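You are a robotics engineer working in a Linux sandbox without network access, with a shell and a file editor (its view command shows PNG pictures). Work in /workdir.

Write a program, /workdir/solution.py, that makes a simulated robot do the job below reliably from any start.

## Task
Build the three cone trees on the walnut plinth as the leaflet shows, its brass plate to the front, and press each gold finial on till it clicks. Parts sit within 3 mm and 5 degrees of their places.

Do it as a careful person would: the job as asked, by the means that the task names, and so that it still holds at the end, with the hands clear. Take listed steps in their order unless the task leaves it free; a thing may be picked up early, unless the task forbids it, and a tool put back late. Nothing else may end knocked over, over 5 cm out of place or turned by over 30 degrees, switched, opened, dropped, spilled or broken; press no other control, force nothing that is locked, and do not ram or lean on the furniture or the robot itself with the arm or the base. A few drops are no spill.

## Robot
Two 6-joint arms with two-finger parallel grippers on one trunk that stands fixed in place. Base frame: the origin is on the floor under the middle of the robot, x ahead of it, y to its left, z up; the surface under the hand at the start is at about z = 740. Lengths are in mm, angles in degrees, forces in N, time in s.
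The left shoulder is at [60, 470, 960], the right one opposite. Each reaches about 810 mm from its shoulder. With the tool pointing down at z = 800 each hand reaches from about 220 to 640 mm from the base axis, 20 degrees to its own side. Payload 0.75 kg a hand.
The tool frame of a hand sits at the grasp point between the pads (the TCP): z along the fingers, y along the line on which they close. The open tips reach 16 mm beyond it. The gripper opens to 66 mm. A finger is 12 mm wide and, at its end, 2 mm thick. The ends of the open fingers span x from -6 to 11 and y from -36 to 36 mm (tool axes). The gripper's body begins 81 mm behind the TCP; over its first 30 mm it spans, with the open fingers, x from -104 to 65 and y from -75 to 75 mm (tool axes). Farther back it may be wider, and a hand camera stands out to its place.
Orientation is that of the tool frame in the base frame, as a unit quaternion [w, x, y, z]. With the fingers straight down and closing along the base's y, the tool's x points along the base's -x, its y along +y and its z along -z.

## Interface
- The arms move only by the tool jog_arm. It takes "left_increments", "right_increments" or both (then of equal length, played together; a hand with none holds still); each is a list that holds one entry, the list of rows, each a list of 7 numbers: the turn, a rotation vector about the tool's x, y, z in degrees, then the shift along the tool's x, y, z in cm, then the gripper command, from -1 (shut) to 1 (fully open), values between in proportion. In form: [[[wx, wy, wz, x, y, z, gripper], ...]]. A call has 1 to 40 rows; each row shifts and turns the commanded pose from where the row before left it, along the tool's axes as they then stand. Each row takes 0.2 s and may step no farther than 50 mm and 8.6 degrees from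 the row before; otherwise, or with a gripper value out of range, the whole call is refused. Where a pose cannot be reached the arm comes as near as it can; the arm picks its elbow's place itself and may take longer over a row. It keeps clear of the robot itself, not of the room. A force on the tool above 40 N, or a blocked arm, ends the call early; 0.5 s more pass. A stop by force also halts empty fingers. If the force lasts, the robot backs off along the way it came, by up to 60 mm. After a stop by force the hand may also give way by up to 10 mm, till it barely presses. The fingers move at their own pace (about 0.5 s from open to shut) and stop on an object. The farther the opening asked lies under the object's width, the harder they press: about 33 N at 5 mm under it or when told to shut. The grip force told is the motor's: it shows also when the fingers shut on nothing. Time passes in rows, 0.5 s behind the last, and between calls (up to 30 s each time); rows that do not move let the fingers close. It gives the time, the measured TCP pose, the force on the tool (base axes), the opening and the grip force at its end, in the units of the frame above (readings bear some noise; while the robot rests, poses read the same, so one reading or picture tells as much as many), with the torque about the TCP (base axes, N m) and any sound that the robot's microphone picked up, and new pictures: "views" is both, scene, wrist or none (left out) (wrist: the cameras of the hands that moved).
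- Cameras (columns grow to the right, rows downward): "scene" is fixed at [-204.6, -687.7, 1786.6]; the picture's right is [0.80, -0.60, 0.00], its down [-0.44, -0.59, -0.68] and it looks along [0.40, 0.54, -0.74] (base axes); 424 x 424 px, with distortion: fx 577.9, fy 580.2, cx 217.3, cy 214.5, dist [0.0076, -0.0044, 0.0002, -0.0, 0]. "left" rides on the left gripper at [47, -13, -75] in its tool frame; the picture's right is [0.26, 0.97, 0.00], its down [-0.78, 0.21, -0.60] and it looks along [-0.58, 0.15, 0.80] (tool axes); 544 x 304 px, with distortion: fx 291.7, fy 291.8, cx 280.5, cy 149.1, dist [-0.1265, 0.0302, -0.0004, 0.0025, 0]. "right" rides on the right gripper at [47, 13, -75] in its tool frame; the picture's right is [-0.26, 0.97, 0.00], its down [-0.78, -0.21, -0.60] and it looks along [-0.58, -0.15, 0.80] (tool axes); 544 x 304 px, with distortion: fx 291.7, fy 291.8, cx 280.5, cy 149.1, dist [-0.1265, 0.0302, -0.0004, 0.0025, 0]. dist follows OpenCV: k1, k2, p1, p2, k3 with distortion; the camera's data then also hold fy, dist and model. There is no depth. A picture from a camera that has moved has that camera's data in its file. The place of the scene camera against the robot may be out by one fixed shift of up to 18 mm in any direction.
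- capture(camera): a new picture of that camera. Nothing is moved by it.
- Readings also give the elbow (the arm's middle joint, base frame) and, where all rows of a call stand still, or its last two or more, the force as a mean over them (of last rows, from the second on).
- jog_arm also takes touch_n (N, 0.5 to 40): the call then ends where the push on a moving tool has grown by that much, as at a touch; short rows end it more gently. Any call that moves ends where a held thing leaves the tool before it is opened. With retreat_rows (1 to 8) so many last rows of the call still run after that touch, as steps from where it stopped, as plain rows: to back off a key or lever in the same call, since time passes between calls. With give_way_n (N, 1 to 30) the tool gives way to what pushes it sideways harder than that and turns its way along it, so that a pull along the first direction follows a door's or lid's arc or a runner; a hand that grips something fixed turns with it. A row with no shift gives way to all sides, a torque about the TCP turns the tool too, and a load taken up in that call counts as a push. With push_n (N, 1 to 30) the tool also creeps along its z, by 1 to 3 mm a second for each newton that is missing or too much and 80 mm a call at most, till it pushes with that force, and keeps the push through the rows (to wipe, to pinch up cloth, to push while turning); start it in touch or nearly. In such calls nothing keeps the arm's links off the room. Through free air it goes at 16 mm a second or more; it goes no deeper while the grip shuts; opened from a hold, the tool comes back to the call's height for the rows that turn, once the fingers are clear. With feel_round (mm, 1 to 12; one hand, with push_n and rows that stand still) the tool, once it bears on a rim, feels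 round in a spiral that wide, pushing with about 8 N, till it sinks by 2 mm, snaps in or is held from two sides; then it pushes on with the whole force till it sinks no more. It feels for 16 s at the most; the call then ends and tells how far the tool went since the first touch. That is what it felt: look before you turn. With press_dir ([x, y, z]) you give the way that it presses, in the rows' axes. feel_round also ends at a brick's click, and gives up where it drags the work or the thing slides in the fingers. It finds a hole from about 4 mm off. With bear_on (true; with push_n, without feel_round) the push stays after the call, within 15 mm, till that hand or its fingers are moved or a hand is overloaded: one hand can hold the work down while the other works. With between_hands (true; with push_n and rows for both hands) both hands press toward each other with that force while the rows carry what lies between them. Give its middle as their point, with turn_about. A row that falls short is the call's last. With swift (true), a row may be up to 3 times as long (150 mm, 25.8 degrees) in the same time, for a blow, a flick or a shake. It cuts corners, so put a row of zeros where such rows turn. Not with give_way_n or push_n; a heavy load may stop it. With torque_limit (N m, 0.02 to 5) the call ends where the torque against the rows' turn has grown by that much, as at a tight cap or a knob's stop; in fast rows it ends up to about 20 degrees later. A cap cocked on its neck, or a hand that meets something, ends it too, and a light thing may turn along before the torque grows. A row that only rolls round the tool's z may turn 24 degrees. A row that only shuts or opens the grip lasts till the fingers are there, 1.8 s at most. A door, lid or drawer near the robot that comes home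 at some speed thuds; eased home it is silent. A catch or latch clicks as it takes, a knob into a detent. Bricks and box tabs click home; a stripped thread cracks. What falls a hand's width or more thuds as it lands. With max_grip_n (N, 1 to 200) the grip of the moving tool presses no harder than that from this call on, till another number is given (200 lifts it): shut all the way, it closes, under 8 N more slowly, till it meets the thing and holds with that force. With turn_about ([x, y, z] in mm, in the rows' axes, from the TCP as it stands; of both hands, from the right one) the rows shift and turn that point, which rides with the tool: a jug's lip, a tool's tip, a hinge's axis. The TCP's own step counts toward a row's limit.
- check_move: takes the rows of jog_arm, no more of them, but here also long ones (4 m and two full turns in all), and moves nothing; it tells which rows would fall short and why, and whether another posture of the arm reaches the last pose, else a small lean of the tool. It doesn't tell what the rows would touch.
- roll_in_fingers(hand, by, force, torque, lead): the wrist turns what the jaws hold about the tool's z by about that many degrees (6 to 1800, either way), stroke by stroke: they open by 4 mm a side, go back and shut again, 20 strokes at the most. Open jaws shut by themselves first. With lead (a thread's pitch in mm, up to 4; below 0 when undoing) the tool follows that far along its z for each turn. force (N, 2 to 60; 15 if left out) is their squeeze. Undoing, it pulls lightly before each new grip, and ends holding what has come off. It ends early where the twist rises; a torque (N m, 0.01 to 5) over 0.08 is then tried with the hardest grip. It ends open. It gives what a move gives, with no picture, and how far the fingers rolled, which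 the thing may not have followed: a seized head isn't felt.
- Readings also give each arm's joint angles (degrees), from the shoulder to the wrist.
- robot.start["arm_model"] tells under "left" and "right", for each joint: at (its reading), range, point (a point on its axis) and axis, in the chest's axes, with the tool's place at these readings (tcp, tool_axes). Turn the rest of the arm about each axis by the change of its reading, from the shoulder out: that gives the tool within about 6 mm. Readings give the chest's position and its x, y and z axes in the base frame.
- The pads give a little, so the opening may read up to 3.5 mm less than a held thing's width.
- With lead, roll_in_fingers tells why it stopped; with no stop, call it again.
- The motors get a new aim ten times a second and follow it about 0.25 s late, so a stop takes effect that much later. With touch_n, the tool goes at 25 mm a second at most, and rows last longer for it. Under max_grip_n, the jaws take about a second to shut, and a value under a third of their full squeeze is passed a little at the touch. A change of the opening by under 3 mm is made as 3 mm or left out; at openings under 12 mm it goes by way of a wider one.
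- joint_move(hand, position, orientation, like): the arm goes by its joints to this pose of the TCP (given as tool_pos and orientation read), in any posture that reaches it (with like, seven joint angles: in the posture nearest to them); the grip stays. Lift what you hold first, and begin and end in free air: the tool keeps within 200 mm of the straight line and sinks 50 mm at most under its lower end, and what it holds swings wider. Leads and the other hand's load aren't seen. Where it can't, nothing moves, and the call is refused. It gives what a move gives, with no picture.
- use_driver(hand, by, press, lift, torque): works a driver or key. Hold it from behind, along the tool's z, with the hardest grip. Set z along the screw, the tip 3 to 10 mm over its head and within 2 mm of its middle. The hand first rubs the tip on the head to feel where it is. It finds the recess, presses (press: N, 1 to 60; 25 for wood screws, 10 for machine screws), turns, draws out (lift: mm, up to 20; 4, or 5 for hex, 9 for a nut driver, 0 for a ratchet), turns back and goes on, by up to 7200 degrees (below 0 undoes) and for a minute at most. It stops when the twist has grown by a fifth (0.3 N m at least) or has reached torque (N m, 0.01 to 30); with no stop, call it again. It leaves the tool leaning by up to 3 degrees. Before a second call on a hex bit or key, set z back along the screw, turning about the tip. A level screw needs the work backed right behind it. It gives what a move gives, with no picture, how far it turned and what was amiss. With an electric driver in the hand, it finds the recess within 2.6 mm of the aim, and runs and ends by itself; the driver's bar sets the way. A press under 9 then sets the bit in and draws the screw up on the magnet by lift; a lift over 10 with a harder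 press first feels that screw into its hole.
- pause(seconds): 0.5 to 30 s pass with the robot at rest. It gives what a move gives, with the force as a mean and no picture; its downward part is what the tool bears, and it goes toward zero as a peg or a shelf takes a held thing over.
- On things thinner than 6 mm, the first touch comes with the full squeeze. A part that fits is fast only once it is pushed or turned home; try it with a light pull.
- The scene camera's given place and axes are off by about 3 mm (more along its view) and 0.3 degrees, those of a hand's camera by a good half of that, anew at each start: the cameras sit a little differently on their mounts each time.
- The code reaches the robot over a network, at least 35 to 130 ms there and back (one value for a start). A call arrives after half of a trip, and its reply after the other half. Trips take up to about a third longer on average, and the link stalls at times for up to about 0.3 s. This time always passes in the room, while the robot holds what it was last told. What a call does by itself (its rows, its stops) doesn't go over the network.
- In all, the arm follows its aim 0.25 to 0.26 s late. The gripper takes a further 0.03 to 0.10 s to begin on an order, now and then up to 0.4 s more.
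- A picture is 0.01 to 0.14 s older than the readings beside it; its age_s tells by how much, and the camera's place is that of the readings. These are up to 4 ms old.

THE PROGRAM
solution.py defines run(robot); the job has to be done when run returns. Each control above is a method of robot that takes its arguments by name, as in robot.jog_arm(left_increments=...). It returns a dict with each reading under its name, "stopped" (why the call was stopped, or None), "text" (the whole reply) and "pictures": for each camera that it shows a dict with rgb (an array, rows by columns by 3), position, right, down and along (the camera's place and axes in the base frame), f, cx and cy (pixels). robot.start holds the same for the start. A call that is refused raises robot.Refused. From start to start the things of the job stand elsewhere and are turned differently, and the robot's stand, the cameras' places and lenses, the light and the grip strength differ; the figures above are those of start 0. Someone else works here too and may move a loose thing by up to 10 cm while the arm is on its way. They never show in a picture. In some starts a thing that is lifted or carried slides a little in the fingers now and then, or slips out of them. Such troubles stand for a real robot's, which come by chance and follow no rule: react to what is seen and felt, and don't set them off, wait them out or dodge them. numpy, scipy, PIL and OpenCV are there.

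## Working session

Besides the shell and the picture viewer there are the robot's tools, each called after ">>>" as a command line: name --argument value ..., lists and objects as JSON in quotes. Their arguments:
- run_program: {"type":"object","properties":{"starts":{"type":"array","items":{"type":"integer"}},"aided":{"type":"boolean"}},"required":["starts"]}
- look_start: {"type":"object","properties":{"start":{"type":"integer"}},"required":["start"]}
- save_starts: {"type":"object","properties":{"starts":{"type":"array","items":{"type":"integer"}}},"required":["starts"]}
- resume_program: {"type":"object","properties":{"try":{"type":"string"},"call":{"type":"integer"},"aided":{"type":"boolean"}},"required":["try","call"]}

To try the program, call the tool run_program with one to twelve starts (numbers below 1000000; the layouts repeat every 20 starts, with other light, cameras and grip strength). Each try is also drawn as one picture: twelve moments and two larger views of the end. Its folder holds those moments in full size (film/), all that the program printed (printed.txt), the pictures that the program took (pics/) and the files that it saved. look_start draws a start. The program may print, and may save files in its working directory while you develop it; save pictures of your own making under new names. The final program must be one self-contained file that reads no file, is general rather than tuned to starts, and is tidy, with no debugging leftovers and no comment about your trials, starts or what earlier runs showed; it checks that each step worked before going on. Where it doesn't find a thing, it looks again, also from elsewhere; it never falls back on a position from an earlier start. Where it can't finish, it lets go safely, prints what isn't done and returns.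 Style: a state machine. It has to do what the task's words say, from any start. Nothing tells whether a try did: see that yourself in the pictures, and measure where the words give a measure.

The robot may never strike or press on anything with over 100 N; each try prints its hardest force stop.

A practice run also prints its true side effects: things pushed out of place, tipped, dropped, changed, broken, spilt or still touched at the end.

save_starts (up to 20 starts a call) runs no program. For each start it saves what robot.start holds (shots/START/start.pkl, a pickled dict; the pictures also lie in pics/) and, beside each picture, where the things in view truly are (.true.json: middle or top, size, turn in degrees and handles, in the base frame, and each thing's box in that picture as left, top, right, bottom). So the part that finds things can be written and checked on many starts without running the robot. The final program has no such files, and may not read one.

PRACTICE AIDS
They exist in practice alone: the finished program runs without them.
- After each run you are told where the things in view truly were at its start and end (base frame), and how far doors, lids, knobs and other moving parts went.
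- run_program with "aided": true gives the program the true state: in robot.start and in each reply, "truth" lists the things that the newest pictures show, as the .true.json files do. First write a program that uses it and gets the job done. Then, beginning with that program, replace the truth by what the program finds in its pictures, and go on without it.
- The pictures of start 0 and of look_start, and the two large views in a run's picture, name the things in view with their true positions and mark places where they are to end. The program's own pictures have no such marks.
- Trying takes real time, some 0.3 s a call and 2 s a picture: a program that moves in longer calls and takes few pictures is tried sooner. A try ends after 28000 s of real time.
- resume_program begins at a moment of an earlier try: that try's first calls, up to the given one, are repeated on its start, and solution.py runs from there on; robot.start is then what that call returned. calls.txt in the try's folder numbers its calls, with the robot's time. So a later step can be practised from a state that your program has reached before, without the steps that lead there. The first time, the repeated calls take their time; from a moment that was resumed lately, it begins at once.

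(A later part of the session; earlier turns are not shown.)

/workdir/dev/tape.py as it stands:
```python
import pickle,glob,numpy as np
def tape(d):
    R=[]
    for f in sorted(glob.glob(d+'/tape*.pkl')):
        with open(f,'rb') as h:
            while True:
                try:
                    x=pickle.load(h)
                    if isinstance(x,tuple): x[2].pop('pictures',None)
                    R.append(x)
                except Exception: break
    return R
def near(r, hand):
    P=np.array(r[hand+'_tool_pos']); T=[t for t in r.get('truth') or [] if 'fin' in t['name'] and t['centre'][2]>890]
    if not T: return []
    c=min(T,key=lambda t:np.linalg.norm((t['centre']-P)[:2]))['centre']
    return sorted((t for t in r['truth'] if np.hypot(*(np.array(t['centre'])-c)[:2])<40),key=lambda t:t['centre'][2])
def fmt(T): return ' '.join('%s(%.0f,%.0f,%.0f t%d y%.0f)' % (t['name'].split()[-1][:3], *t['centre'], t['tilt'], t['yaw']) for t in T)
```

>>> run_program --starts '[203,123,215,129,125]' --aided true

```text
start 203: the program ran to its end; ended at 476 s after 352 calls; force stops 0; side effects: none; picture: runs/052_start203/film.png
truly, at the start (base frame, mm): medium rod middle [590.0, -80.0, 832.0], turned -90.0 degrees; wooden spool middle [598.0, 172.0, 763.0], turned 2.0 degrees; medium disc middle [340.0, 235.0, 756.0], turned -90.0 degrees; striped tree cone middle [455.0, -265.0, 796.0], turned -90.0 degrees; daisy collar middle [555.0, 360.0, 756.0], turned -90.0 degrees; long rod middle [590.0, 60.0, 842.0], turned -90.0 degrees; wooden spool middle [373.0, 168.0, 763.0], turned 89.0 degrees; large disc middle [606.0, 250.0, 756.0], turned 75.0 degrees; paisley tree cone middle [578.0, -285.0, 806.0], turned 120.0 degrees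; daisy collar middle [466.0, 390.0, 756.0], turned -45.0 degrees; short rod middle [590.0, -10.0, 822.0], turned -90.0 degrees; wooden spool middle [504.0, 193.0, 763.0], turned 157.0 degrees; small disc middle [473.0, 267.0, 756.0], turned -73.0 degrees; brocade tree cone middle [364.0, -281.0, 786.0], turned -2.0 degrees; daisy collar middle [369.0, 333.0, 756.0], turned -2.0 degrees; gold finial middle [545.0, -380.0, 761.0], turned -90.0 degrees
truly, at the end (base frame, mm): medium rod middle [455.0, 94.0, 838.0], turned -75.0 degrees; wooden spool middle [597.0, 172.0, 763.0], turned 2.0 degrees; medium disc middle [339.0, 235.0, 756.0], turned -90.0 degrees; striped tree cone middle [455.0, -265.0, 796.0], turned -90.0 degrees; daisy collar middle [554.0, 360.0, 756.0], turned -90.0 degrees; long rod middle [457.0, -8.0, 848.0], turned -101.0 degrees; wooden spool middle [372.0, 168.0, 763.0], turned 89.0 degrees; large disc middle [605.0, 250.0, 756.0], turned 75.0 degrees; paisley tree cone middle [578.0, -285.0, 806.0], turned 120.0 degrees; daisy collar middle [465.0, 390.0, 756.0], turned -45.0 degrees; short rod middle [455.0, -116.0, 828.0], turned -177.0 degrees; wooden spool middle [503.0, 193.0, 763.0], turned 157.0 degrees; small disc middle [472.0, 267.0, 756.0], turned -73.0 degrees; brocade tree cone middle [364.0, -281.0, 786.0], turned -2.0 degrees; daisy collar middle [368.0, 333.0, 756.0], turned -2.0 degrees; gold finial middle [460.0, -5.0, 948.0], turned -4.0 degrees
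[1, 2, 1] {0, 1, 2}
built [2, 2, 2] calls 352 cpu 26 MB 279

start 123: the program ran to its end; ended at 473 s after 350 calls; force stops 0; side effects: none; picture: runs/052_start123/film.png
truly, at the start (base frame, mm): medium rod middle [590.0, -80.0, 832.0], turned -90.0 degrees; wooden spool middle [598.0, 172.0, 763.0], turned 2.0 degrees; medium disc middle [340.0, 235.0, 756.0], turned -90.0 degrees; striped tree cone middle [455.0, -265.0, 796.0], turned -90.0 degrees; daisy collar middle [555.0, 360.0, 756.0], turned -90.0 degrees; long rod middle [590.0, 60.0, 842.0], turned -90.0 degrees; wooden spool middle [373.0, 168.0, 763.0], turned 89.0 degrees; large disc middle [606.0, 250.0, 756.0], turned 75.0 degrees; paisley tree cone middle [578.0, -285.0, 806.0], turned 120.0 degrees; daisy collar middle [466.0, 390.0, 756.0], turned -45.0 degrees; short rod middle [590.0, -10.0, 822.0], turned -90.0 degrees; wooden spool middle [504.0, 193.0, 763.0], turned 157.0 degrees; small disc middle [473.0, 267.0, 756.0], turned -73.0 degrees; brocade tree cone middle [364.0, -281.0, 786.0], turned -2.0 degrees; daisy collar middle [369.0, 333.0, 756.0], turned -2.0 degrees; gold finial middle [545.0, -380.0, 761.0], turned -90.0 degrees
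truly, at the end (base frame, mm): medium rod middle [455.0, 96.0, 838.0], turned -72.0 degrees; wooden spool middle [598.0, 172.0, 763.0], turned 2.0 degrees; medium disc middle [340.0, 235.0, 756.0], turned -90.0 degrees; striped tree cone middle [455.0, -265.0, 796.0], turned -90.0 degrees; daisy collar middle [555.0, 360.0, 756.0], turned -90.0 degrees; long rod middle [458.0, -6.0, 848.0], turned -101.0 degrees; wooden spool middle [373.0, 168.0, 763.0], turned 89.0 degrees; large disc middle [606.0, 250.0, 756.0], turned 75.0 degrees; paisley tree cone middle [578.0, -285.0, 806.0], turned 120.0 degrees; daisy collar middle [466.0, 390.0, 756.0], turned -45.0 degrees; short rod middle [455.0, -114.0, 828.0], turned -171.0 degrees; wooden spool middle [504.0, 193.0, 763.0], turned 157.0 degrees; small disc middle [473.0, 267.0, 756.0], turned -73.0 degrees; brocade tree cone middle [364.0, -281.0, 786.0], turned -2.0 degrees; gold finial middle [461.0, -3.0, 949.0], turned 13.0 degrees; gold finial middle [455.0, 96.0, 928.0], turned 157.0 degrees
[1, 3, 1] {0, 2}
built [2, 2, 2] calls 350 cpu 26 MB 278

start 215: the program ran to its end; ended at 471 s after 341 calls; force stops 0; side effects: none; picture: runs/052_start215/film.png
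truly, at the start (base frame, mm): medium rod middle [540.0, -30.0, 832.0], turned -90.0 degrees; wooden spool middle [323.0, 129.0, 763.0], turned 0.0 degrees; medium disc middle [290.0, 285.0, 756.0], turned -90.0 degrees; striped tree cone middle [406.0, -226.0, 796.0], turned -99.0 degrees; daisy collar middle [540.0, 365.0, 756.0], turned -133.0 degrees; long rod middle [540.0, 110.0, 842.0], turned -90.0 degrees; wooden spool middle [280.0, 70.0, 763.0], turned -90.0 degrees; large disc middle [523.0, 258.0, 756.0], turned -117.0 degrees; paisley tree cone middle [537.0, -238.0, 806.0], turned 38.0 degrees; daisy collar middle [433.0, 477.0, 756.0], turned 19.0 degrees; short rod middle [540.0, 40.0, 822.0], turned -90.0 degrees; wooden spool middle [316.0, -69.0, 763.0], turned 38.0 degrees; small disc middle [414.0, 315.0, 756.0], turned -98.0 degrees; brocade tree cone middle [290.0, -215.0, 786.0], turned 50.0 degrees; daisy collar middle [337.0, 456.0, 756.0], turned -7.0 degrees; gold finial middle [495.0, -330.0, 761.0], turned -90.0 degrees
truly, at the end (base frame, mm): medium rod middle [406.0, 142.0, 838.0], turned -40.0 degrees; wooden spool middle [323.0, 129.0, 763.0], turned 0.0 degrees; medium disc middle [290.0, 285.0, 756.0], turned -90.0 degrees; striped tree cone middle [406.0, -226.0, 796.0], turned -99.0 degrees; daisy collar middle [540.0, 365.0, 756.0], turned -133.0 degrees; long rod middle [405.0, 38.0, 848.0], turned -96.0 degrees; wooden spool middle [280.0, 70.0, 763.0], turned -90.0 degrees; large disc middle [523.0, 258.0, 756.0], turned -117.0 degrees; paisley tree cone middle [537.0, -238.0, 806.0], turned 38.0 degrees; daisy collar middle [433.0, 477.0, 756.0], turned 19.0 degrees; short rod middle [405.0, -67.0, 828.0], turned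 -67.0 degrees; wooden spool middle [316.0, -69.0, 763.0], turned 38.0 degrees; small disc middle [414.0, 315.0, 756.0], turned -98.0 degrees; brocade tree cone middle [290.0, -215.0, 786.0], turned 50.0 degrees; daisy collar middle [337.0, 456.0, 756.0], turned -7.0 degrees; gold finial middle [405.0, 38.0, 948.0], turned -97.0 degrees
[1, 1, 1] {0, 1, 2}
built [2, 2, 2] calls 341 cpu 28 MB 289

start 129: the program ran to its end; ended at 1863 s after 1070 calls; force stops 0; side effects: none; picture: runs/052_start129/film.png
truly, at the start (base frame, mm): medium rod middle [540.0, 20.0, 832.0], turned -90.0 degrees; wooden spool middle [317.0, 225.0, 763.0], turned 140.0 degrees; medium disc middle [290.0, 335.0, 756.0], turned -90.0 degrees; striped tree cone middle [385.0, -176.0, 796.0], turned -1.0 degrees; daisy collar middle [554.0, 523.0, 756.0], turned -172.0 degrees; long rod middle [540.0, 160.0, 842.0], turned -90.0 degrees; wooden spool middle [544.0, 247.0, 763.0], turned 28.0 degrees; large disc middle [512.0, 408.0, 756.0], turned 12.0 degrees; paisley tree cone middle [525.0, -165.0, 806.0], turned -20.0 degrees; daisy collar middle [374.0, 436.0, 756.0], turned -179.0 degrees; short rod middle [540.0, 90.0, 822.0], turned -90.0 degrees; wooden spool middle [301.0, -76.0, 763.0], turned 168.0 degrees; small disc middle [399.0, 349.0, 756.0], turned -157.0 degrees; brocade tree cone middle [290.0, -165.0, 786.0], turned 50.0 degrees; daisy collar middle [451.0, 527.0, 756.0], turned 172.0 degrees; gold finial middle [495.0, -280.0, 761.0], turned -90.0 degrees
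truly, at the end (base frame, mm): medium rod middle [406.0, 194.0, 838.0], turned -150.0 degrees; wooden spool middle [317.0, 225.0, 763.0], turned 140.0 degrees; medium disc middle [290.0, 335.0, 756.0], turned -90.0 degrees; striped tree cone middle [385.0, -176.0, 796.0], turned -1.0 degrees; daisy collar middle [554.0, 523.0, 756.0], turned -172.0 degrees; long rod middle [406.0, 88.0, 848.0], turned -108.0 degrees; wooden spool middle [544.0, 247.0, 763.0], turned 28.0 degrees; large disc middle [512.0, 408.0, 756.0], turned 12.0 degrees; paisley tree cone middle [525.0, -165.0, 806.0], turned -20.0 degrees; daisy collar middle [374.0, 436.0, 756.0], turned -179.0 degrees; short rod middle [406.0, -17.0, 828.0], turned -170.0 degrees; wooden spool middle [301.0, -76.0, 763.0], turned 168.0 degrees; small disc middle [399.0, 349.0, 756.0], turned -157.0 degrees; brocade tree cone middle [290.0, -165.0, 786.0], turned 50.0 degrees; daisy collar middle [451.0, 527.0, 756.0], turned 172.0 degrees; gold finial middle [396.0, -126.0, 756.0], turned -4.0 degrees
trouble: the finial is not on its tree
trouble: no finial can be reached
trouble: no finial can be reached
trouble: no finial can be reached
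trouble: no finial can be reached
trouble: no finial can be reached
trouble: no finial can be reached
trouble: no finial can be reached
trouble: no finial can be reached
trouble: no finial can be reached
trouble: no finial can be reached
trouble: no finial can be reached
trouble: no finial can be reached
trouble: no finial can be reached
trouble: no finial can be reached
trouble: no finial can be reached
trouble: no finial can be reached
[2, 1, 0] {0, 1}
built [2, 2, 1] calls 1070 cpu 182 MB 268

start 125: the program ran to its end; ended at 476 s after 344 calls; force stops 0; side effects: none; picture: runs/052_start125/film.png
truly, at the start (base frame, mm): medium rod middle [490.0, -30.0, 832.0], turned -90.0 degrees; wooden spool middle [462.0, -107.0, 763.0], turned -128.0 degrees; medium disc middle [240.0, 285.0, 756.0], turned -90.0 degrees; striped tree cone middle [355.0, -215.0, 796.0], turned -90.0 degrees; daisy collar middle [523.0, 427.0, 756.0], turned -9.0 degrees; long rod middle [490.0, 110.0, 842.0], turned -90.0 degrees; wooden spool middle [468.0, 190.0, 763.0], turned -71.0 degrees; large disc middle [480.0, 309.0, 756.0], turned 28.0 degrees; paisley tree cone middle [485.0, -243.0, 806.0], turned -136.0 degrees; daisy collar middle [372.0, 473.0, 756.0], turned -124.0 degrees; short rod middle [490.0, 40.0, 822.0], turned -90.0 degrees; wooden spool middle [248.0, -41.0, 763.0], turned 17.0 degrees; small disc middle [371.0, 324.0, 756.0], turned -120.0 degrees; brocade tree cone middle [268.0, -223.0, 786.0], turned -124.0 degrees; daisy collar middle [265.0, 412.0, 756.0], turned -102.0 degrees; gold finial middle [337.0, -336.0, 757.0], turned 6.0 degrees
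truly, at the end (base frame, mm): medium rod middle [355.0, 147.0, 838.0], turned -76.0 degrees; wooden spool middle [462.0, -107.0, 763.0], turned -128.0 degrees; medium disc middle [240.0, 285.0, 756.0], turned -90.0 degrees; striped tree cone middle [355.0, -215.0, 796.0], turned -90.0 degrees; daisy collar middle [523.0, 427.0, 756.0], turned -9.0 degrees; long rod middle [354.0, 42.0, 848.0], turned -100.0 degrees; wooden spool middle [468.0, 190.0, 763.0], turned -71.0 degrees; large disc middle [480.0, 309.0, 756.0], turned 28.0 degrees; paisley tree cone middle [485.0, -243.0, 806.0], turned -136.0 degrees; daisy collar middle [372.0, 473.0, 756.0], turned -124.0 degrees; short rod middle [353.0, -63.0, 828.0], turned -120.0 degrees; wooden spool middle [248.0, -41.0, 763.0], turned 17.0 degrees; small disc middle [371.0, 324.0, 756.0], turned -120.0 degrees; brocade tree cone middle [268.0, -223.0, 786.0], turned -124.0 degrees; daisy collar middle [265.0, 412.0, 756.0], turned -102.0 degrees; gold finial middle [354.0, 42.0, 948.0], turned -91.0 degrees
[1, 1, 1] {0, 1, 2}
built [2, 2, 2] calls 344 cpu 29 MB 268
```

```bash
cd /workdir; for s in 203 123; do echo "#### $s"; awk '/press finial.*-> 1/{p=1} /\] choose/{p=0} p' runs/052_start$s/log.txt | grep -v -e " go " -e book -e stock -e TROUBLE -e "^\[" | cut -c1-130; done; echo; for s in 129; do echo "#### $s"; awk '/press finial/{p=1} /\] choose/{p=0} /AGAIN/{p=0} p' runs/052_start$s/log.txt | grep -v -e " go " -e book -e stock -e TROUBLE -e "^\[" | cut -c1-130; done
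```

```text
#### 203
   == right press finial [459.2  -9.8 934.1] tilt 1 -> 1 None lean 19 q [49.  42.7 46.5 -0.2 74.3 -2.9]
   fit press d [0.2 0.3 0.1] foot [459.4  -9.5 934.2] tilt 1.2 sup 0.73 T[455.0, -11.0, 949.0] 0
      push 3.0 z 948.0 [-0.5 -0.3 -2.8] [3.3 4.3 5.7] 12.6 0.9
      push 6.0 z 937.8 [ -3.8  -2.4 -12.9] [-10.2 -10.3  -3.6] 11.5 0.6
   fit see_placed d [-0.5 -4.2 -0.4] foot [459.5 -13.6 933.2] tilt 0.6 sup 0.77 T[454.0, -16.0, 949.0] 1
   == right press finial [459.5 -13.6 933.2] tilt 1 -> 1 None lean 15 q [48.6 45.4 41.2  0.  80.  -3.2]
   fit press d [-0.1 -0.3  0.3] foot [459.4 -13.9 933.5] tilt 0.9 sup 0.75 T[454.0, -16.0, 949.0] 1
      push 3.0 z 952.3 [ 0.1 -0.4  2.3] [-8.4 -9.1  0.7] 12.2 1.3
      push 6.0 z 951.4 [-0.6 -0.6  1.4] [-12.4 -12.4   2.7] 12.6 1.7
      !! 213 None ['heard: snap']
      push 9.0 z 949.1 [-0.6 -0.6 -0.9] [-11.1 -11.3   7.3] 13.7 4.4
   AGAIN
      push 12.0 z 948.9 [ 1.9  2.6 -1.1] [-3.8 -4.1 10.8] 14.0 7.3
      push 15.0 z 948.8 [ 0.8  1.1 -1.3] [10.1 11.5 18.5] 14.0 7.4
      push 18.0 z 948.9 [ 0.4  0.6 -1.2] [ 9.4 11.6 20.1] 14.0 7.3
      push 21.0 z 948.7 [-1.1 -1.2 -1.3] [ 4.2  5.  19.3] 14.0 7.5
      push 24.0 z 948.6 [-1.3 -1.4 -1.4] [-4.3 -5.4 14.7] 14.0 7.2
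      push 27.0 z 948.5 [-0.8 -0.9 -1.5] [ 9.3 10.2 23.8] 14.0 8.2
      push 30.0 z 948.5 [-1.5 -1.7 -1.6] [ 1.6  2.6 19.9] 14.0 8.3
      push 33.0 z 947.7 [ 0.1 -1.1 -2.3] [ 3.5  4.2 23.6] 14.8 12.3
      push 36.0 z 947.5 [-0.6 -1.7 -2.5] [ 4.6  6.1 27.1] 14.8 11.9
      push 39.0 z 947.6 [-0.5 -1.7 -2.4] [ 2.7  2.7 25.5] 14.8 12.4
      push 42.0 z 947.6 [-0.5 -1.9 -2.4] [ 6.1  5.3 29.9] 14.8 12.0
      push 45.0 z 947.7 [-0.5 -3.1 -2.4] [-11.5 -13.3  21. ] 14.8 12.3
      !! 227 stopped in row 6 (right hand): the held thing left the tool; the commanded pose is now the measured one []
   fit see_placed d [3.1 2.7 0.8] foot [462.9  -7.1 934.4] tilt 1.9 sup 0.72 T[459.0, -8.0, 948.0] 2
#### 123
   == right press finial [459.4  -8.3 934.5] tilt 1 -> 1 None lean 19 q [49.  43.1 45.7 -0.  74.8 -2.7]
   fit press d [ 0.2 -0.1  0.1] foot [459.7  -8.4 934.6] tilt 1.2 sup 0.72 T[455.0, -9.0, 949.0] 0
      push 3.0 z 944.2 [-1.9 -0.6 -6.9] [-7.1 -7.9 -2.3] 12.4 0.2
      push 6.0 z 928.4 [ -3.3  -2.9 -22.6] [-11.  -12.   -4.5] 12.4 0.1
   fit see_placed d [-1.   2.9  1. ] foot [459.8  -7.3 934.7] tilt 1.0 sup 0.73 T[455.0, -8.0, 949.0] 0
   == right press finial [459.8  -7.3 934.7] tilt 1 -> 1 None lean 19 q [49.1 43.5 45.  -0.1 75.1 -2.6]
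   fit press d [ 0.  -0.1 -0. ] foot [459.8  -7.4 934.7] tilt 1.1 sup 0.73 T[455.0, -8.0, 949.0] 0
      push 3.0 z 949.6 [-1.3 -1.2 -1.6] [-1.3 -0.3  2. ] 11.6 0.1
      push 6.0 z 941.7 [-2.2 -2.3 -9.5] [3.3 4.7 4. ] 11.6 0.2
   fit see_placed d [-2.9 -3.3 -0.5] foot [458.  -13.2 933.2] tilt 0.5 sup 0.65 T[452.0, -15.0, 949.0] 2
   == right press finial [458.  -13.2 933.2] tilt 1 -> 1 None lean 15 q [48.8 45.1 41.6  0.1 79.8 -3. ]
   fit press d [-0.1  0.1  0.3] foot [457.9 -13.  933.5] tilt 1.0 sup 0.75 T[452.0, -15.0, 949.0] 2
      push 3.0 z 944.5 [-0.6  0.2 -5.4] [-1.9 -2.5  1.2] 11.6 0.1
      push 6.0 z 931.6 [ -3.1  -2.5 -18.4] [-13.7 -15.3  -5.1] 11.6 0.1
   fit see_placed d [3.8 4.7 6.3] foot [464.7  -5.3 940. ] tilt 0.3 sup 0.22 T[461.0, -3.0, 949.0] 2
   fit see_placed d [4.8 7.7 0.7] foot [465.2  -2.7 934.4] tilt 2.8 sup 0.71 T[461.0, -3.0, 949.0] 2

#### 129
   == right press finial [406.9 -13.8 894.4] tilt 1 -> 0 None lean 7 q [53.2 45.6 47.5 -2.2 81.8  0.6]
   fit press d [ 0.3 -0.1  0. ] foot [407.2 -13.9 894.4] tilt 1.1 sup 0.72 T[406.0, -16.0, 909.0] 0
      push 3.0 z 910.7 [-0.2  1.  -0.3] [5.6 6.3 9.5] 13.0 2.9
      push 6.0 z 910.6 [ 0.1  0.  -0.4] [ 3.9  5.1 10.5] 13.3 4.5
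      push 9.0 z 909.5 [-1.  -1.  -1.4] [ 1.3  1.4 13.7] 13.7 8.7
      push 12.0 z 909.5 [-1.8 -1.9 -1.4] [-1.  -1.6 13.5] 13.7 8.2
      push 15.0 z 909.5 [-2.5 -1.7 -1.5] [ 2.6  4.3 16.5] 13.7 8.2
      push 18.0 z 909.6 [-2.3 -1.9 -1.4] [-0.9 -0.2 17.7] 13.7 8.4
      push 21.0 z 909.5 [-1.6 -2.4 -1.4] [ -9.3 -12.4  13.1] 13.7 8.0
      push 24.0 z 908.8 [-1.3 -1.3 -2.1] [-4.5 -4.5 19.9] 14.0 9.1
      !! 205 stopped in row 2 (right hand): the held thing left the tool; the commanded pose is now the measured one ['heard: thud
   fit see_placed d [4.1 2.1 2.5] foot [410.6 -12.5 896.1] tilt 0.1 sup 0.05 T[396.0, -126.0, 756.0] 108
   fit see_placed d [0.5 2.4 1.9] foot [406.7 -12.4 895.5] tilt 1.2 sup 0.07 T[396.0, -126.0, 756.0] 108
   == right press finial [406.9 -13.9 894.6] tilt 1 -> 0 None lean 7 q [53.2 45.6 47.5 -2.2 81.8  0.6]
   fit press d [ 0.2 -0.2 -0.1] foot [407.1 -14.  894.5] tilt 1.2 sup 0.68 T[396.0, -126.0, 756.0] 108
      push 3.0 z 911.9 [ 0.5 -0.4  0.9] [6.6 8.5 8.2] 12.2 1.4
      push 6.0 z 911.1 [-0.5 -1.3  0.1] [-3.6 -5.4  5.5] 12.6 2.3
      push 9.0 z 910.9 [-1.4 -2.5 -0.1] [-3.8 -5.1  6.7] 12.6 2.5
      push 12.0 z 910.9 [-1.4 -2.6 -0.1] [ -9.3 -13.3   4.6] 12.6 2.8
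      push 15.0 z 910.7 [-1.2 -1.7 -0.3] [ -9.6 -12.9   6.5] 13.3 3.6
      !! 303 None ['heard: snap']
      push 18.0 z 908.9 [ 0.1 -0.5 -2.1] [ 6.7 10.7 19.6] 13.7 8.5
      !! 304 stopped in row 5 (right hand): the held thing left the tool; the commanded pose is now the measured one []
   == left press finial [406.9  91.1 934.5] tilt 1 -> 1 None lean 3 q [47.8 31.4 64.3 -0.1 80.8  1.4]
   fit press d [ 0.9 -1.6 -0. ] foot [407.8  89.5 934.5] tilt 0.5 sup 0.72 T[396.0, -126.0, 756.0] 108
      push 3.0 z 953.9 [0.  0.3 2.9] [ 1.2 -1.1  3.8] 11.5 0.1
      push 6.0 z 951.5 [-0.   2.2  0.6] [-8.3  9.7  1.1] 12.6 2.5
      push 9.0 z 950.8 [ 0.2  1.2 -0.1] [-2.3  3.5  8.5] 13.0 3.4
      push 12.0 z 950.5 [-0.4  0.6 -0.4] [ 0.5 -2.5 13.1] 13.0 4.2
      !! 362 None ['heard: snap']
      push 15.0 z 949.1 [-0.3  1.  -1.8] [ 2.1 -1.4 13.6] 13.7 5.4
```

```bash
cd /workdir && python3 - <<'E'
import sys; sys.path.insert(0,'dev')
from tape import *
import numpy as np
np.set_printoptions(precision=2,suppress=True,linewidth=220)
T=tape('runs/052_start129')
for n in list(range(192,209)):
    name,k,r=T[n]
    tr=[t for t in r.get('truth') or [] if t['name'] in('short rod','gold finial')]
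    if name!='jog_arm': print(n,name,fmt(tr)); continue
    h='right'
    rows=np.array(k[h+'_increments'][0])
    print(n,'t%.1f'%r['t'],len(rows),rows[:,:3].sum(0),rows[:,3:6].sum(0)*10,'|',r[h+'_tool_pos'],r[h+'_force'],r[h+'_opening'],r[h+'_grasp_force'],(r['stopped'] or '')[:30],fmt(tr), [l for l in r['text'].split('\n') if l.startswith('heard')])
print(T[205][2]['text'])
E
grep -n "stock" runs/052_start129/log.txt | sed -n 2,4p | sed 's/.*\(.\{330\}\)$/\1/'
```

```text
192 t284.1 1 [-0.02 -0.06 -0.02] [ 0.61 -0.06  3.18] | [408.9, -16.0, 934.7] [13.6, 19.0, 2.9] 12.2 0.0  rod(406,-16,828 t0 y-166) fin(406,-16,909 t0 y-90) []
193 t284.9 1 [-0.02 -0.07  0.09] [0.1  0.21 1.92] | [408.9, -15.9, 934.7] [7.8, 9.2, 0.6] 12.2 0.1  rod(406,-16,828 t0 y-166) fin(406,-16,909 t0 y-90) []
194 t285.8 1 [-0.02 -0.07  0.02] [ 0.03 -0.22  0.83] | [409.2, -15.6, 934.8] [9.6, 12.8, 1.6] 12.2 0.1  rod(406,-16,828 t0 y-166) fin(406,-16,909 t0 y-90) []
195 t286.8 1 [-0.07 -0.02  0.  ] [0.22 0.03 0.86] | [408.6, -14.8, 930.8] [12.7, 17.6, 2.7] 12.2 0.1  rod(406,-16,828 t0 y-166) fin(406,-15,909 t0 y-90) []
196 t287.7 1 [ 0.28 -0.33 -0.46] [-1.36  1.36 -5.4 ] | [408.9, -15.6, 932.6] [3.6, 5.2, -2.9] 12.2 0.1  rod(406,-16,828 t0 y-166) fin(406,-16,909 t0 y-90) []
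197 t289.2 2 [-0.16  3.43  0.13] [ 6.92  0.78 32.54] | [408.9, -14.9, 928.6] [5.6, 6.3, 9.5] 13.0 2.9  rod(406,-15,827 t1 y-167) fin(407,-14,908 t1 y-91) []
198 t290.3 2 [0.1 1.  0. ] [ 2.34 -0.21  5.84] | [409.1, -15.8, 928.5] [3.9, 5.1, 10.5] 13.3 4.5  rod(407,-16,827 t1 y-167) fin(407,-15,908 t0 y-92) []
199 t291.9 2 [-0.06  0.71  0.02] [1.72 0.06 3.68] | [408.1, -16.8, 927.5] [1.3, 1.4, 13.7] 13.7 8.7  rod(406,-16,827 t0 y-167) fin(406,-16,908 t0 y-92) []
200 t292.9 2 [-0.03  0.47  0.02] [ 0.9  -0.08  2.68] | [407.4, -17.6, 927.5] [-1.0, -1.6, 13.5] 13.7 8.2  rod(406,-17,827 t0 y-167) fin(405,-17,908 t1 y-92) []
201 t294.0 2 [-0.03  0.31  0.03] [ 0.33 -0.13  2.38] | [406.8, -17.4, 927.4] [2.6, 4.3, 16.5] 13.7 8.2  rod(405,-17,827 t1 y-167) fin(404,-17,908 t1 y-92) []
202 t295.0 2 [0.12 0.39 0.02] [ 0.38 -0.38  3.67] | [407.0, -17.6, 927.5] [-0.9, -0.2, 17.7] 13.7 8.4  rod(405,-17,827 t1 y-167) fin(404,-17,908 t1 y-92) []
203 t296.1 2 [ 0.12  0.33 -0.11] [ 0.29 -0.25  3.08] | [407.7, -18.0, 927.5] [-9.3, -12.4, 13.1] 13.7 8.0  rod(406,-17,827 t0 y-167) fin(405,-17,908 t1 y-92) []
204 t297.2 2 [-0.01  0.72 -0.12] [0.97 0.35 8.18] | [408.0, -17.0, 926.8] [-4.5, -4.5, 19.9] 14.0 9.1  rod(407,-16,827 t1 y-167) fin(406,-16,907 t4 y-93) []
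205 t298.6 2 [ 0.01  0.68 -0.12] [1.31 0.12 6.73] | [404.9, -21.8, 893.6] [-1.4, -2.2, -1.2] 10.8 0.2 stopped in row 2 (right hand): rod(406,-16,828 t0 y-169) fin(395,-126,756 t105 y0) ['heard: thud']
206 t300.0 3 [0. 0. 0.] [0. 0. 0.] | [404.9, -21.8, 893.6] [-4.7, -6.5, -1.3] 43.9 0.2  rod(406,-16,828 t0 y-169) fin(396,-126,756 t108 y-4) []
207 t301.9 6 [ 0.26 -6.06 -0.23] [-11.43  -1.06 -71.43] | [408.7, -16.3, 946.3] [-1.9, -2.0, -4.7] 43.9 0.1  rod(406,-16,828 t0 y-169) fin(396,-126,756 t108 y-4) []
208 capture rod(406,-16,828 t0 y-169) fin(396,-126,756 t108 y-4)
t: 298.6
left_tool_pos: [280.3, 478.7, 1069.7]
left_orientation: [0.002, -0.018, 1.0, 0.003]
left_force: [2.0, -1.0, 0.7]
left_torque: [0.07, -0.02, 0.03]
left_opening: 31.7
left_grasp_force: 0.1
left_joint angles: [-1.9, -26.3, 0.0, 113.6, -0.3, 92.5, 0.1]
left_elbow: [-19.9, 466.9, 1255.0]
right_tool_pos: [404.9, -21.8, 893.6]
right_orientation: [0.011, -0.443, 0.896, -0.014]
right_force: [-1.4, -2.2, -1.2]
right_torque: [0.03, -0.01, 0.0]
right_opening: 10.8
right_grasp_force: 0.2
right_joint angles: [53.1, 48.7, 0.0, 45.0, -2.0, 85.9, 0.6]
right_elbow: [219.0, -257.9, 1112.9]
right joints allow a turn about the tool's z of: [170.0, -170.0]
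chest position: [-0.2, 0.1, 960.0]
chest axes: [[1.0, 0.0, 0.0], [0.0, 1.0, 0.0], [0.0, 0.0, 1.0]]
heard: thud
stopped in row 2 (right hand): the held thing left the tool; the commanded pose is now the measured one
0), ('small', 399, 350, 746, 0), ('large', 512, 409, 746, 0), ('mediu', 290, 336, 746, 0), ('colla', 450, 527, 746, 0), ('colla', 553, 524, 746, 0), ('colla', 373, 436, 746, 0), ('finia', 317, -278, 746, 0), ('finia', 407, -278, 746, 0), ('finia', 388, -111, 757, 90)] holes [406.4 -14.6 774.6 406.6  90.4 774.6 405.5 195.1 774.5]
, 0), ('spool', 303, -75, 746, 0), ('spool', 318, 226, 746, 0), ('small', 399, 350, 746, 0), ('large', 511, 409, 746, 0), ('mediu', 290, 336, 746, 0), ('colla', 373, 436, 746, 0), ('colla', 449, 527, 746, 0), ('colla', 552, 524, 746, 0), ('finia', 388, -111, 757, 90)] holes [406.4 -14.6 774.6 406.6  90.4 774.6 405.5 195.1 774.5]
, 0), ('spool', 303, -75, 746, 0), ('spool', 544, 249, 746, 0), ('small', 399, 350, 746, 0), ('large', 512, 409, 747, 0), ('mediu', 290, 335, 746, 0), ('colla', 450, 527, 746, 0), ('colla', 553, 523, 746, 0), ('colla', 374, 436, 746, 0), ('finia', 389, -111, 756, 90)] holes [406.4 -14.6 774.6 406.6  90.4 774.6 405.5 195.1 774.5]
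```

View /workdir/runs/052_start129/film.png

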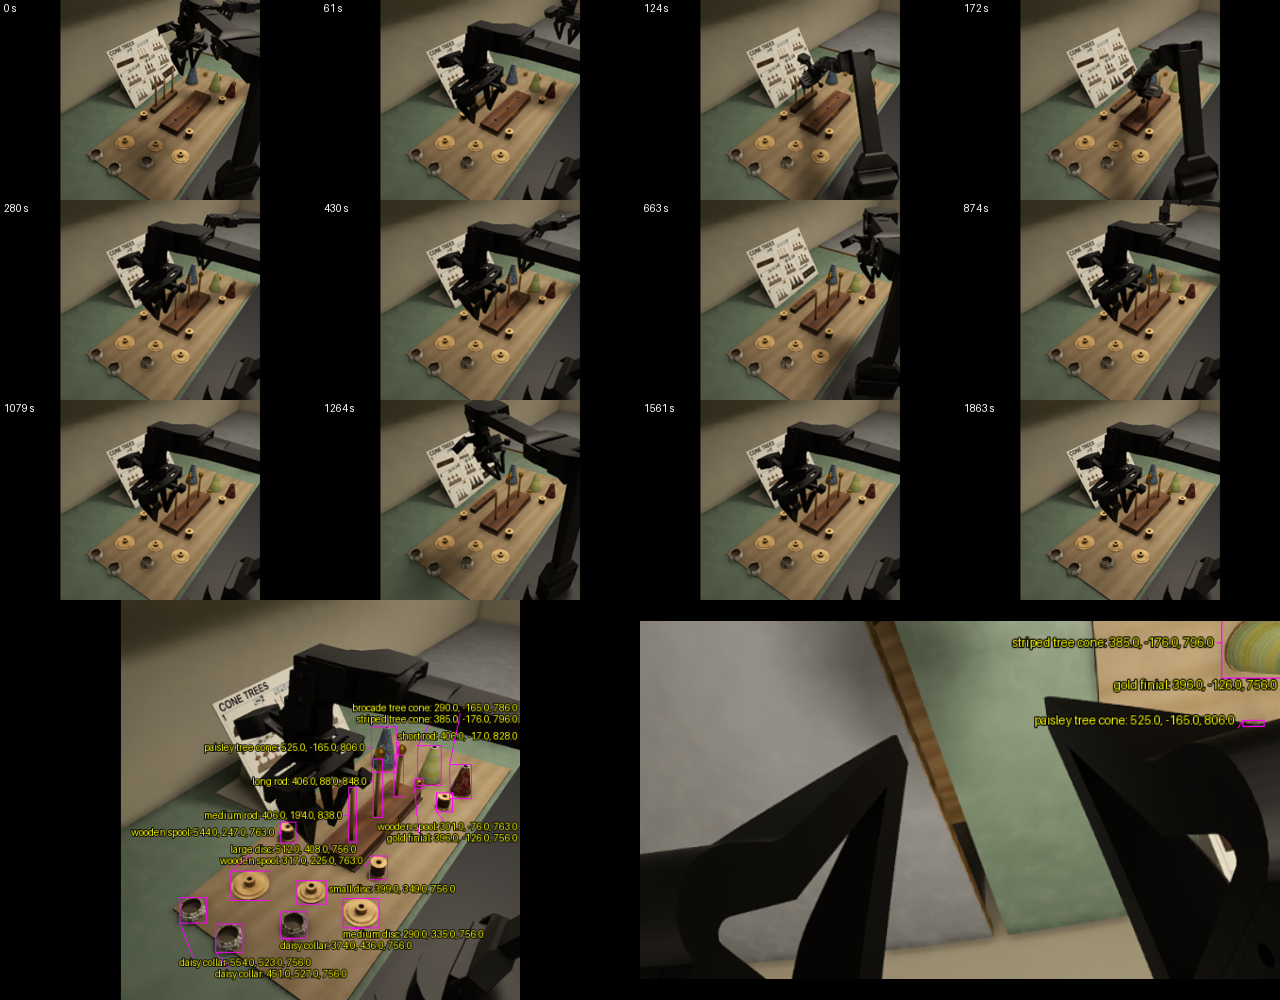

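```bash
cd /workdir
grep -h -A1 "fit press" runs/050_*/log.txt | grep grip | sort -k9 -n | awk '{print}' | sed 's/\[ */[/' | sort -t' ' -k6 | cut -c1-80; for s in 215 104 5002 91210; do echo "#### $s"; awk '/grip .* open 1[5-9]/{p=1} /\] inspect/{p=0} p' runs/050_start$s/log.txt | grep -v -e " go " -e book -e stock -e TROUBLE -e "^\[" | cut -c1-110 | head -40; done
```

```text
   grip [4.   0.  23.5] lean 2.6 open 17.6 y off 0.1
   grip [3.7  0.  21.3] lean 3.1 open 18.4 y off -0.4
   grip [3.5  0.  21.9] lean -0.2 open 18.4 y off -0.6
   grip [1.5  0.  22.2] lean 2.5 open 17.6 y off 1.2
   grip [3.8  0.  22.3] lean 5.7 open 18.2 y off -0.5
   grip [2.5  0.  22.4] lean -0.3 open 17.7 y off 0.1
   grip [3.9  0.  22.8] lean 3.1 open 17.8 y off 0.5
   grip [4.1  0.  22.9] lean 3.5 open 18.6 y off -0.3
   grip [3.5  0.  23. ] lean 3.4 open 17.5 y off 0.1
   grip [3.1  0.  23.3] lean -0.2 open 17.2 y off 0.4
   grip [3.5  0.  23.4] lean 0.0 open 16.9 y off -0.0
   grip [2.8  0.  23.6] lean 6.1 open 16.8 y off 0.5
   grip [5.6  0.  25.3] lean 0.6 open 13.8 y off -0.3
   grip [5.5  0.  26.3] lean 6.6 open 12.7 y off -1.0
   grip [4.5  0.  26.8] lean 5.0 open 12.4 y off 0.0
   grip [4.3  0.  27.6] lean 6.2 open 10.9 y off -0.4
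   grip [4.1  0.  28.3] lean 6.0 open 10.8 y off 1.4
   grip [4.2  0.  28.4] lean 0.5 open 11.2 y off -0.1
   grip [4.4  0.  28.4] lean 0.9 open 11.2 y off 0.2
   grip [4.2  0.  29.2] lean -0.5 open 10.8 y off 0.3
   grip [4.2  0.  29.2] lean 7.6 open 11.5 y off 0.5
   grip [4.2  0.  29.3] lean 0.9 open 14.4 y off 1.1
   grip [4.9  0.  29.3] lean 4.1 open 10.8 y off -0.4
   grip [3.  0. 29.] lean 6.7 open 10.6 y off 0.6
#### 215
   grip [ 3.8  0.  22.3] lean 5.7 open 18.2 y off -0.5
      push 2.4166666666666665 z 947.6 [-2.1  0.1  0.8] [ 10.4 -13.1   4.5] 18.0 23.8
      push 4.833333333333333 z 948.2 [-3.3  1.2  1.8] [-3.9  5.3 -2.3] 17.5 22.8
      !! 217 stopped in row 2 (left hand): the held thing left the tool; the commanded pose is now the measure
   grip [ 2.8  0.  23.6] lean 6.1 open 16.8 y off 0.5
      !! 293 stopped in row 2 (left hand): the held thing left the tool; the commanded pose is now the measure
   grip [ 3.1  0.  23.3] lean -0.2 open 17.2 y off 0.4
      push 2.4166666666666665 z 926.4 [ 0.1 -2.2 -0.4] [ 6.4 -4.8 12.8] 17.2 33.1
      push 4.833333333333333 z 926.1 [ 0.3 -2.1 -0.9] [ 0.6 -1.4 12.8] 17.2 32.9
      push 7.25 z 926.2 [-0.2 -1.8 -1.2] [ 6.3 -5.9 18.2] 17.2 33.6
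      push 9.666666666666666 z 926.1 [-0.3 -1.6 -1.6] [ 3.6 -2.  18.6] 17.2 32.8
      push 12.083333333333332 z 926.0 [-0.7 -1.4 -2.1] [ 3.5 -2.2 20.1] 17.2 33.1
      !! 436 None ['heard: snap']
      push 14.5 z 924.9 [-2.3 -0.1 -3.6] [-4.3  4.1 17. ] 17.2 33.3
   AGAIN
      push 2.4166666666666665 z 925.5 [-0.5  0.4 -0.3] [-7.2  6.5  5.5] 17.2 33.3
      push 4.833333333333333 z 925.5 [-0.6  0.3 -0.5] [ 1.5 -0.3 11. ] 17.2 32.8
      push 7.25 z 925.4 [-0.6  0.2 -0.8] [ 2.3 -2.4 13.4] 17.2 32.7
      push 9.666666666666666 z 925.2 [-0.8  0.1 -1.1] [ 2.6 -2.  17.5] 17.2 33.2
      push 12.083333333333332 z 924.9 [-0.7 -0.4 -1.8] [ 0.6 -0.8 17.9] 17.2 33.5
      push 14.5 z 924.8 [-1.  -0.4 -2.3] [ 3.6 -3.3 22.9] 17.2 33.3
      push 16.916666666666664 z 924.9 [-1.9  0.3 -2.8] [ 0.4 -0.8 22.4] 17.2 32.9
      push 19.333333333333332 z 924.8 [-2.2  0.6 -3.3] [-0.7  0.5 22.6] 17.2 33.1
      push 21.75 z 924.8 [-2.5  0.9 -3.8] [-2.6  3.8 25. ] 17.2 33.3
      push 24.166666666666664 z 924.7 [-3.   1.2 -4.4] [-3.3  2.5 26.2] 17.2 32.9
      push 26.583333333333332 z 924.7 [-3.8  1.7 -5. ] [-7.6  8.1 26.3] 17.2 32.6
      push 29.0 z 924.6 [-4.5  2.1 -5.6] [-5.9  5.9 29.1] 17.2 33.3
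#### 104
   grip [ 3.5  0.  21.9] lean -0.2 open 18.4 y off -0.6
      push 2.4166666666666665 z 926.4 [ 1.3  0.5 -0.2] [-2.7  1.8  6.8] 18.4 16.6
      push 4.833333333333333 z 925.8 [ 2.   0.5 -1. ] [ 6.4 -6.  15.4] 18.4 16.6
      push 7.25 z 925.8 [ 2.3  1.  -1.4] [ 3.5 -2.5 15.2] 18.4 16.9
      push 9.666666666666666 z 925.8 [ 1.8  1.6 -1.8] [-0.8  0.8 16.4] 18.4 16.7
      !! 365 None ['heard: snap']
      push 12.083333333333332 z 925.3 [ 1.8  2.  -2.7] [ 4.1 -3.7 16.5] 18.4 16.7
   AGAIN
      push 2.4166666666666665 z 925.0 [-0.5  0.6 -0.6] [-1.2  0.9  7.4] 18.4 16.8
      push 4.833333333333333 z 924.9 [-0.1  1.1 -1.1] [-4.3  4.6  9.6] 18.4 15.7
      push 7.25 z 924.8 [-0.2  1.5 -1.5] [-4.1  3.6 11.7] 18.4 16.9
      push 9.666666666666666 z 924.7 [ 0.3  1.2 -2.1] [ 3.3 -3.6 17.3] 18.4 16.3
      push 12.083333333333332 z 924.7 [ 0.2  2.  -2.5] [-3.7  3.2 16. ] 18.4 16.6
      push 14.5 z 924.6 [ 0.7  2.1 -3.2] [-2.3  2.8 18.1] 18.4 16.5
      push 16.916666666666664 z 924.5 [ 0.7  2.1 -3.8] [ 3.6 -2.4 23. ] 18.4 16.0
      push 19.333333333333332 z 924.4 [ 0.5  2.1 -4.5] [-0.3  1.  22.5] 18.4 16.9
      push 21.75 z 922.9 [-0.   2.6 -6.6] [ 1.2 -1.4 24.1] 19.2 19.0
      push 24.166666666666664 z 921.9 [-0.4  3.3 -8.9] [-1.7  2.8 25.5] 19.6 19.4
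      push 26.583333333333332 z 921.2 [ -0.7   4.  -11.5] [-3.6  3.1 27.5] 20.0 20.2
      push 29.0 z 920.5 [ -1.5   4.8 -14.5] [ 0.3  1.  29.3] 20.2 21.2
#### 5002
   grip [ 1.5  0.  22.2] lean 2.5 open 17.6 y off 1.2
      push 2.4166666666666665 z 927.0 [ 0.5 -2.4 -0.2] [  9.4 -11.3  14.4] 17.6 16.3
      push 4.833333333333333 z 926.9 [ 0.5 -3.2 -0.4] [  8.4 -10.2  15.3] 17.6 16.9
      push 7.25 z 927.1 [-1.3 -2.1 -0.3] [  8.5 -10.7  17.8] 17.6 16.3
      push 9.666666666666666 z 926.8 [-1.7 -1.9 -0.6] [  8.  -10.6  19.4] 17.6 16.0
      push 12.083333333333332 z 926.7 [-3.5 -0.8 -0.8] [-7.4  9.4 11.1] 17.6 16.2
      push 14.5 z 926.7 [-4.4 -0.6 -1.1] [-7.4  9.1 14. ] 17.6 17.0
      !! 256 None ['heard: snap']
      push 16.916666666666664 z 925.6 [-5.2 -0.5 -2.4] [-6.5  7.3 15.5] 17.6 16.0
   AGAIN
      push 2.4166666666666665 z 925.9 [ 0.4 -1.5 -0.2] [ 0.2 -0.4 10.1] 17.6 17.1
      push 4.833333333333333 z 925.9 [-0.4 -1.4 -0.3] [-0.7  1.5 11.7] 17.6 16.9
      push 7.25 z 925.9 [-0.9 -1.5 -0.4] [ 3.8 -3.4 13.3] 17.6 16.1
      push 9.666666666666666 z 925.8 [-1.5 -1.6 -0.6] [ 8.4 -8.9 19.6] 17.6 16.4
      push 12.083333333333332 z 925.7 [-1.7 -1.3 -0.9] [ 8.4 -9.3 22. ] 17.6 15.9
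      push 14.5 z 925.7 [-2.4 -0.8 -1.1] [-0.3  0.5 16.6] 17.6 16.6
      push 16.916666666666664 z 925.7 [-3.7  0.1 -1.3] [ 0.5 -0.2 18.2] 17.6 16.0
      push 19.333333333333332 z 925.6 [-4.6  0.7 -1.6] [-1.8  2.7 20.4] 17.6 16.9
      push 21.75 z 925.5 [-5.2  0.8 -2. ] [ 2.  -4.2 24. ] 17.6 17.0
      push 24.166666666666664 z 925.0 [-6.3  1.6 -2.9] [-5.7  7.6 21.8] 18.0 17.4
      push 26.583333333333332 z 924.2 [-5.8  1.6 -4.2] [-6.5  7.3 23.3] 18.4 18.6
      push 29.0 z 923.0 [-5.8  2.5 -6.4] [-11.6  13.3  22.6] 19.2 20.0
   grip [ 3.9  0.  22.8] lean 3.1 open 17.8 y off 0.5
      push 2.4166666666666665 z 947.0 [-0.4  1.  -0. ] [ 7.9 10.7  3. ] 17.8 16.9
      push 4.833333333333333 z 946.6 [-0.1  0.3 -0.4] [10.3 12.6  6. ] 17.8 16.3
      push 7.25 z 946.7 [-0.5 -0.3 -0.5] [ 9.6 11.9  8.9] 17.8 16.6
      push 9.666666666666666 z 946.7 [-1.2 -1.5 -0.7] [8.3 8.8 7.5] 17.8 16.6
      push 12.083333333333332 z 946.6 [-2.2 -2.7 -0.9] [-4.9 -5.9  1.1] 17.8 16.9
      push 14.5 z 946.7 [-2.9 -3.8 -1. ] [-5.7 -5.3  4.4] 17.8 16.7
      push 16.916666666666664 z 946.7 [-3.  -4.3 -1.1] [-5.  -5.9  4.5] 17.8 16.7
      push 19.333333333333332 z 946.5 [-3.3 -4.8 -1.5] [-7. -8.  5.] 17.8 17.5
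      push 21.75 z 946.3 [-2.8 -4.5 -1.9] [ -7.2 -10.    6.6] 17.8 16.7
      !! 322 None ['heard: snap']
      push 24.166666666666664 z 945.3 [-2.7 -4.6 -3.2] [-0.1  2.4 13.6] 17.8 16.8
   AGAIN
      push 2.4166666666666665 z 945.7 [ 0.6  0.2 -0.3] [ 2.7  4.7 -0.3] 17.8 16.3
      push 4.833333333333333 z 945.6 [-0.  -0.7 -0.6] [10.2 11.8  6.1] 17.8 17.0
      push 7.25 z 945.6 [-0.7 -1.5 -0.8] [8.7 9.4 6.1] 17.8 17.0
      push 9.666666666666666 z 945.7 [-1.4 -2.5 -0.8] [-2.5 -3.4  3.7] 17.8 17.0
      push 12.083333333333332 z 948.3 [-1.9 -3.1  1.6] [-6.1 -6.3  2.6] 14.2 7.5
#### 91210
   grip [ 4.1  0.  22.9] lean 3.5 open 18.6 y off -0.3
      push 2.4166666666666665 z 905.6 [-0.1  0.6 -0.3] [3.  3.2 9.4] 18.6 17.7
      push 4.833333333333333 z 905.2 [-0.6  1.  -0.8] [-1.2 -2.  10.9] 18.6 17.4
      push 7.25 z 905.0 [-0.8  1.4 -1.3] [ 1.4  2.6 15.9] 18.6 17.0
      push 9.666666666666666 z 905.0 [-1.4  1.8 -1.8] [ 4.9  7.8 19.7] 18.6 17.1
      push 12.083333333333332 z 905.0 [-2.1  1.8 -2.2] [ 2.6  3.7 18.3] 18.6 17.8
      push 14.5 z 905.1 [-2.9  1.8 -2.6] [ 0.2  1.4 18.5] 18.6 18.0
      !! 259 None ['heard: snap']
      push 16.916666666666664 z 904.0 [-3.3  1.5 -4.1] [ 2.8  5.1 22. ] 18.6 17.8
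   AGAIN
      push 2.4166666666666665 z 904.4 [-1.3 -0.  -0.6] [-2.3 -3.9  6. ] 18.6 18.3
      push 4.833333333333333 z 904.2 [-1.9  0.3 -1. ] [-3.9 -6.6  9.2] 18.6 17.9
      push 7.25 z 904.1 [-2.5  0.6 -1.5] [ -7.7 -10.1   9.5] 18.6 18.0
      push 9.666666666666666 z 904.1 [-2.9  1.  -1.9] [-2.4 -2.4 15. ] 18.6 17.2
      push 12.083333333333332 z 904.0 [-3.3  1.1 -2.4] [-5.8 -5.4 15.9] 18.6 18.2
      push 14.5 z 903.9 [-4.4  1.  -3. ] [-6.2 -7.  18. ] 18.6 17.9
      push 16.916666666666664 z 903.9 [-4.4  0.5 -3.5] [-3.2 -2.6 21.4] 18.6 17.6
      push 19.333333333333332 z 903.8 [-5.   0.1 -4.1] [-4.9 -4.7 21.3] 18.6 18.0
      push 21.75 z 903.5 [-5.7 -0.5 -4.9] [ -8.7 -10.5  21.6] 18.8 17.5
      push 24.166666666666664 z 903.2 [-5.7 -1.2 -6. ] [-1.1 -1.4 26.1] 19.0 18.6
      push 26.583333333333332 z 902.0 [-6.2 -2.1 -8. ] [-8.3 -9.  26.4] 19.7 19.5
      push 29.0 z 900.1 [ -6.5  -3.1 -11.4] [-10.7 -12.6  25.4] 20.5 22.7
   grip [ 2.5  0.  22.4] lean -0.3 open 17.7 y off 0.1
      push 2.4166666666666665 z 926.6 [-0.9 -1.2 -0.2] [ 3.2 -2.9  8.3] 17.7 23.2
      push 4.833333333333333 z 926.3 [-1.4 -2.3 -0.6] [ 0.4 -2.4 11.2] 17.6 23.0
      push 7.25 z 926.1 [-1.8 -2.9 -1.1] [ 4.  -4.8 16.8] 17.6 23.0
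      !! 318 None ['heard: snap']
      push 9.666666666666666 z 925.2 [-1.8 -2.3 -2.3] [ 6.3 -5.6 20.2] 17.6 23.0
   AGAIN
      push 2.4166666666666665 z 925.5 [-0.1 -0.7 -0.3] [ 5.8 -3.9 12.4] 17.6 23.1
      push 4.833333333333333 z 925.5 [-0.3 -0.9 -0.5] [ 2.5 -1.8 12.3] 17.6 23.6
      push 7.25 z 925.4 [-1.1 -0.8 -0.7] [ 5.5 -3.7 16.1] 17.6 22.7
      push 9.666666666666666 z 925.3 [-1.3 -0.8 -1. ] [ 1.8 -2.2 15.4] 17.6 23.2
      push 12.083333333333332 z 925.0 [-2.3 -0.3 -1.6] [-1.7  2.  18.1] 17.6 22.9
      push 14.5 z 925.0 [-2.9 -0.1 -2. ] [ 1.4 -2.3 21.2] 17.6 22.9
      push 16.916666666666664 z 924.9 [-3.6  0.1 -2.5] [-7.1  7.  18.8] 17.6 23.1
      push 19.333333333333332 z 924.9 [-3.8 -0.  -2.9] [-3.8  2.7 22.4] 17.6 23.1
      push 21.75 z 925.0 [-3.9  0.3 -3.3] [ 0.3 -1.6 27.3] 17.6 22.7
      push 24.166666666666664 z 924.9 [-4.4  0.8 -3.7] [-1.9  2.3 25.2] 17.6 23.0
      push 26.583333333333332 z 924.8 [-5.1  1.5 -4.3] [-6.   7.1 28.1] 17.6 22.9
```

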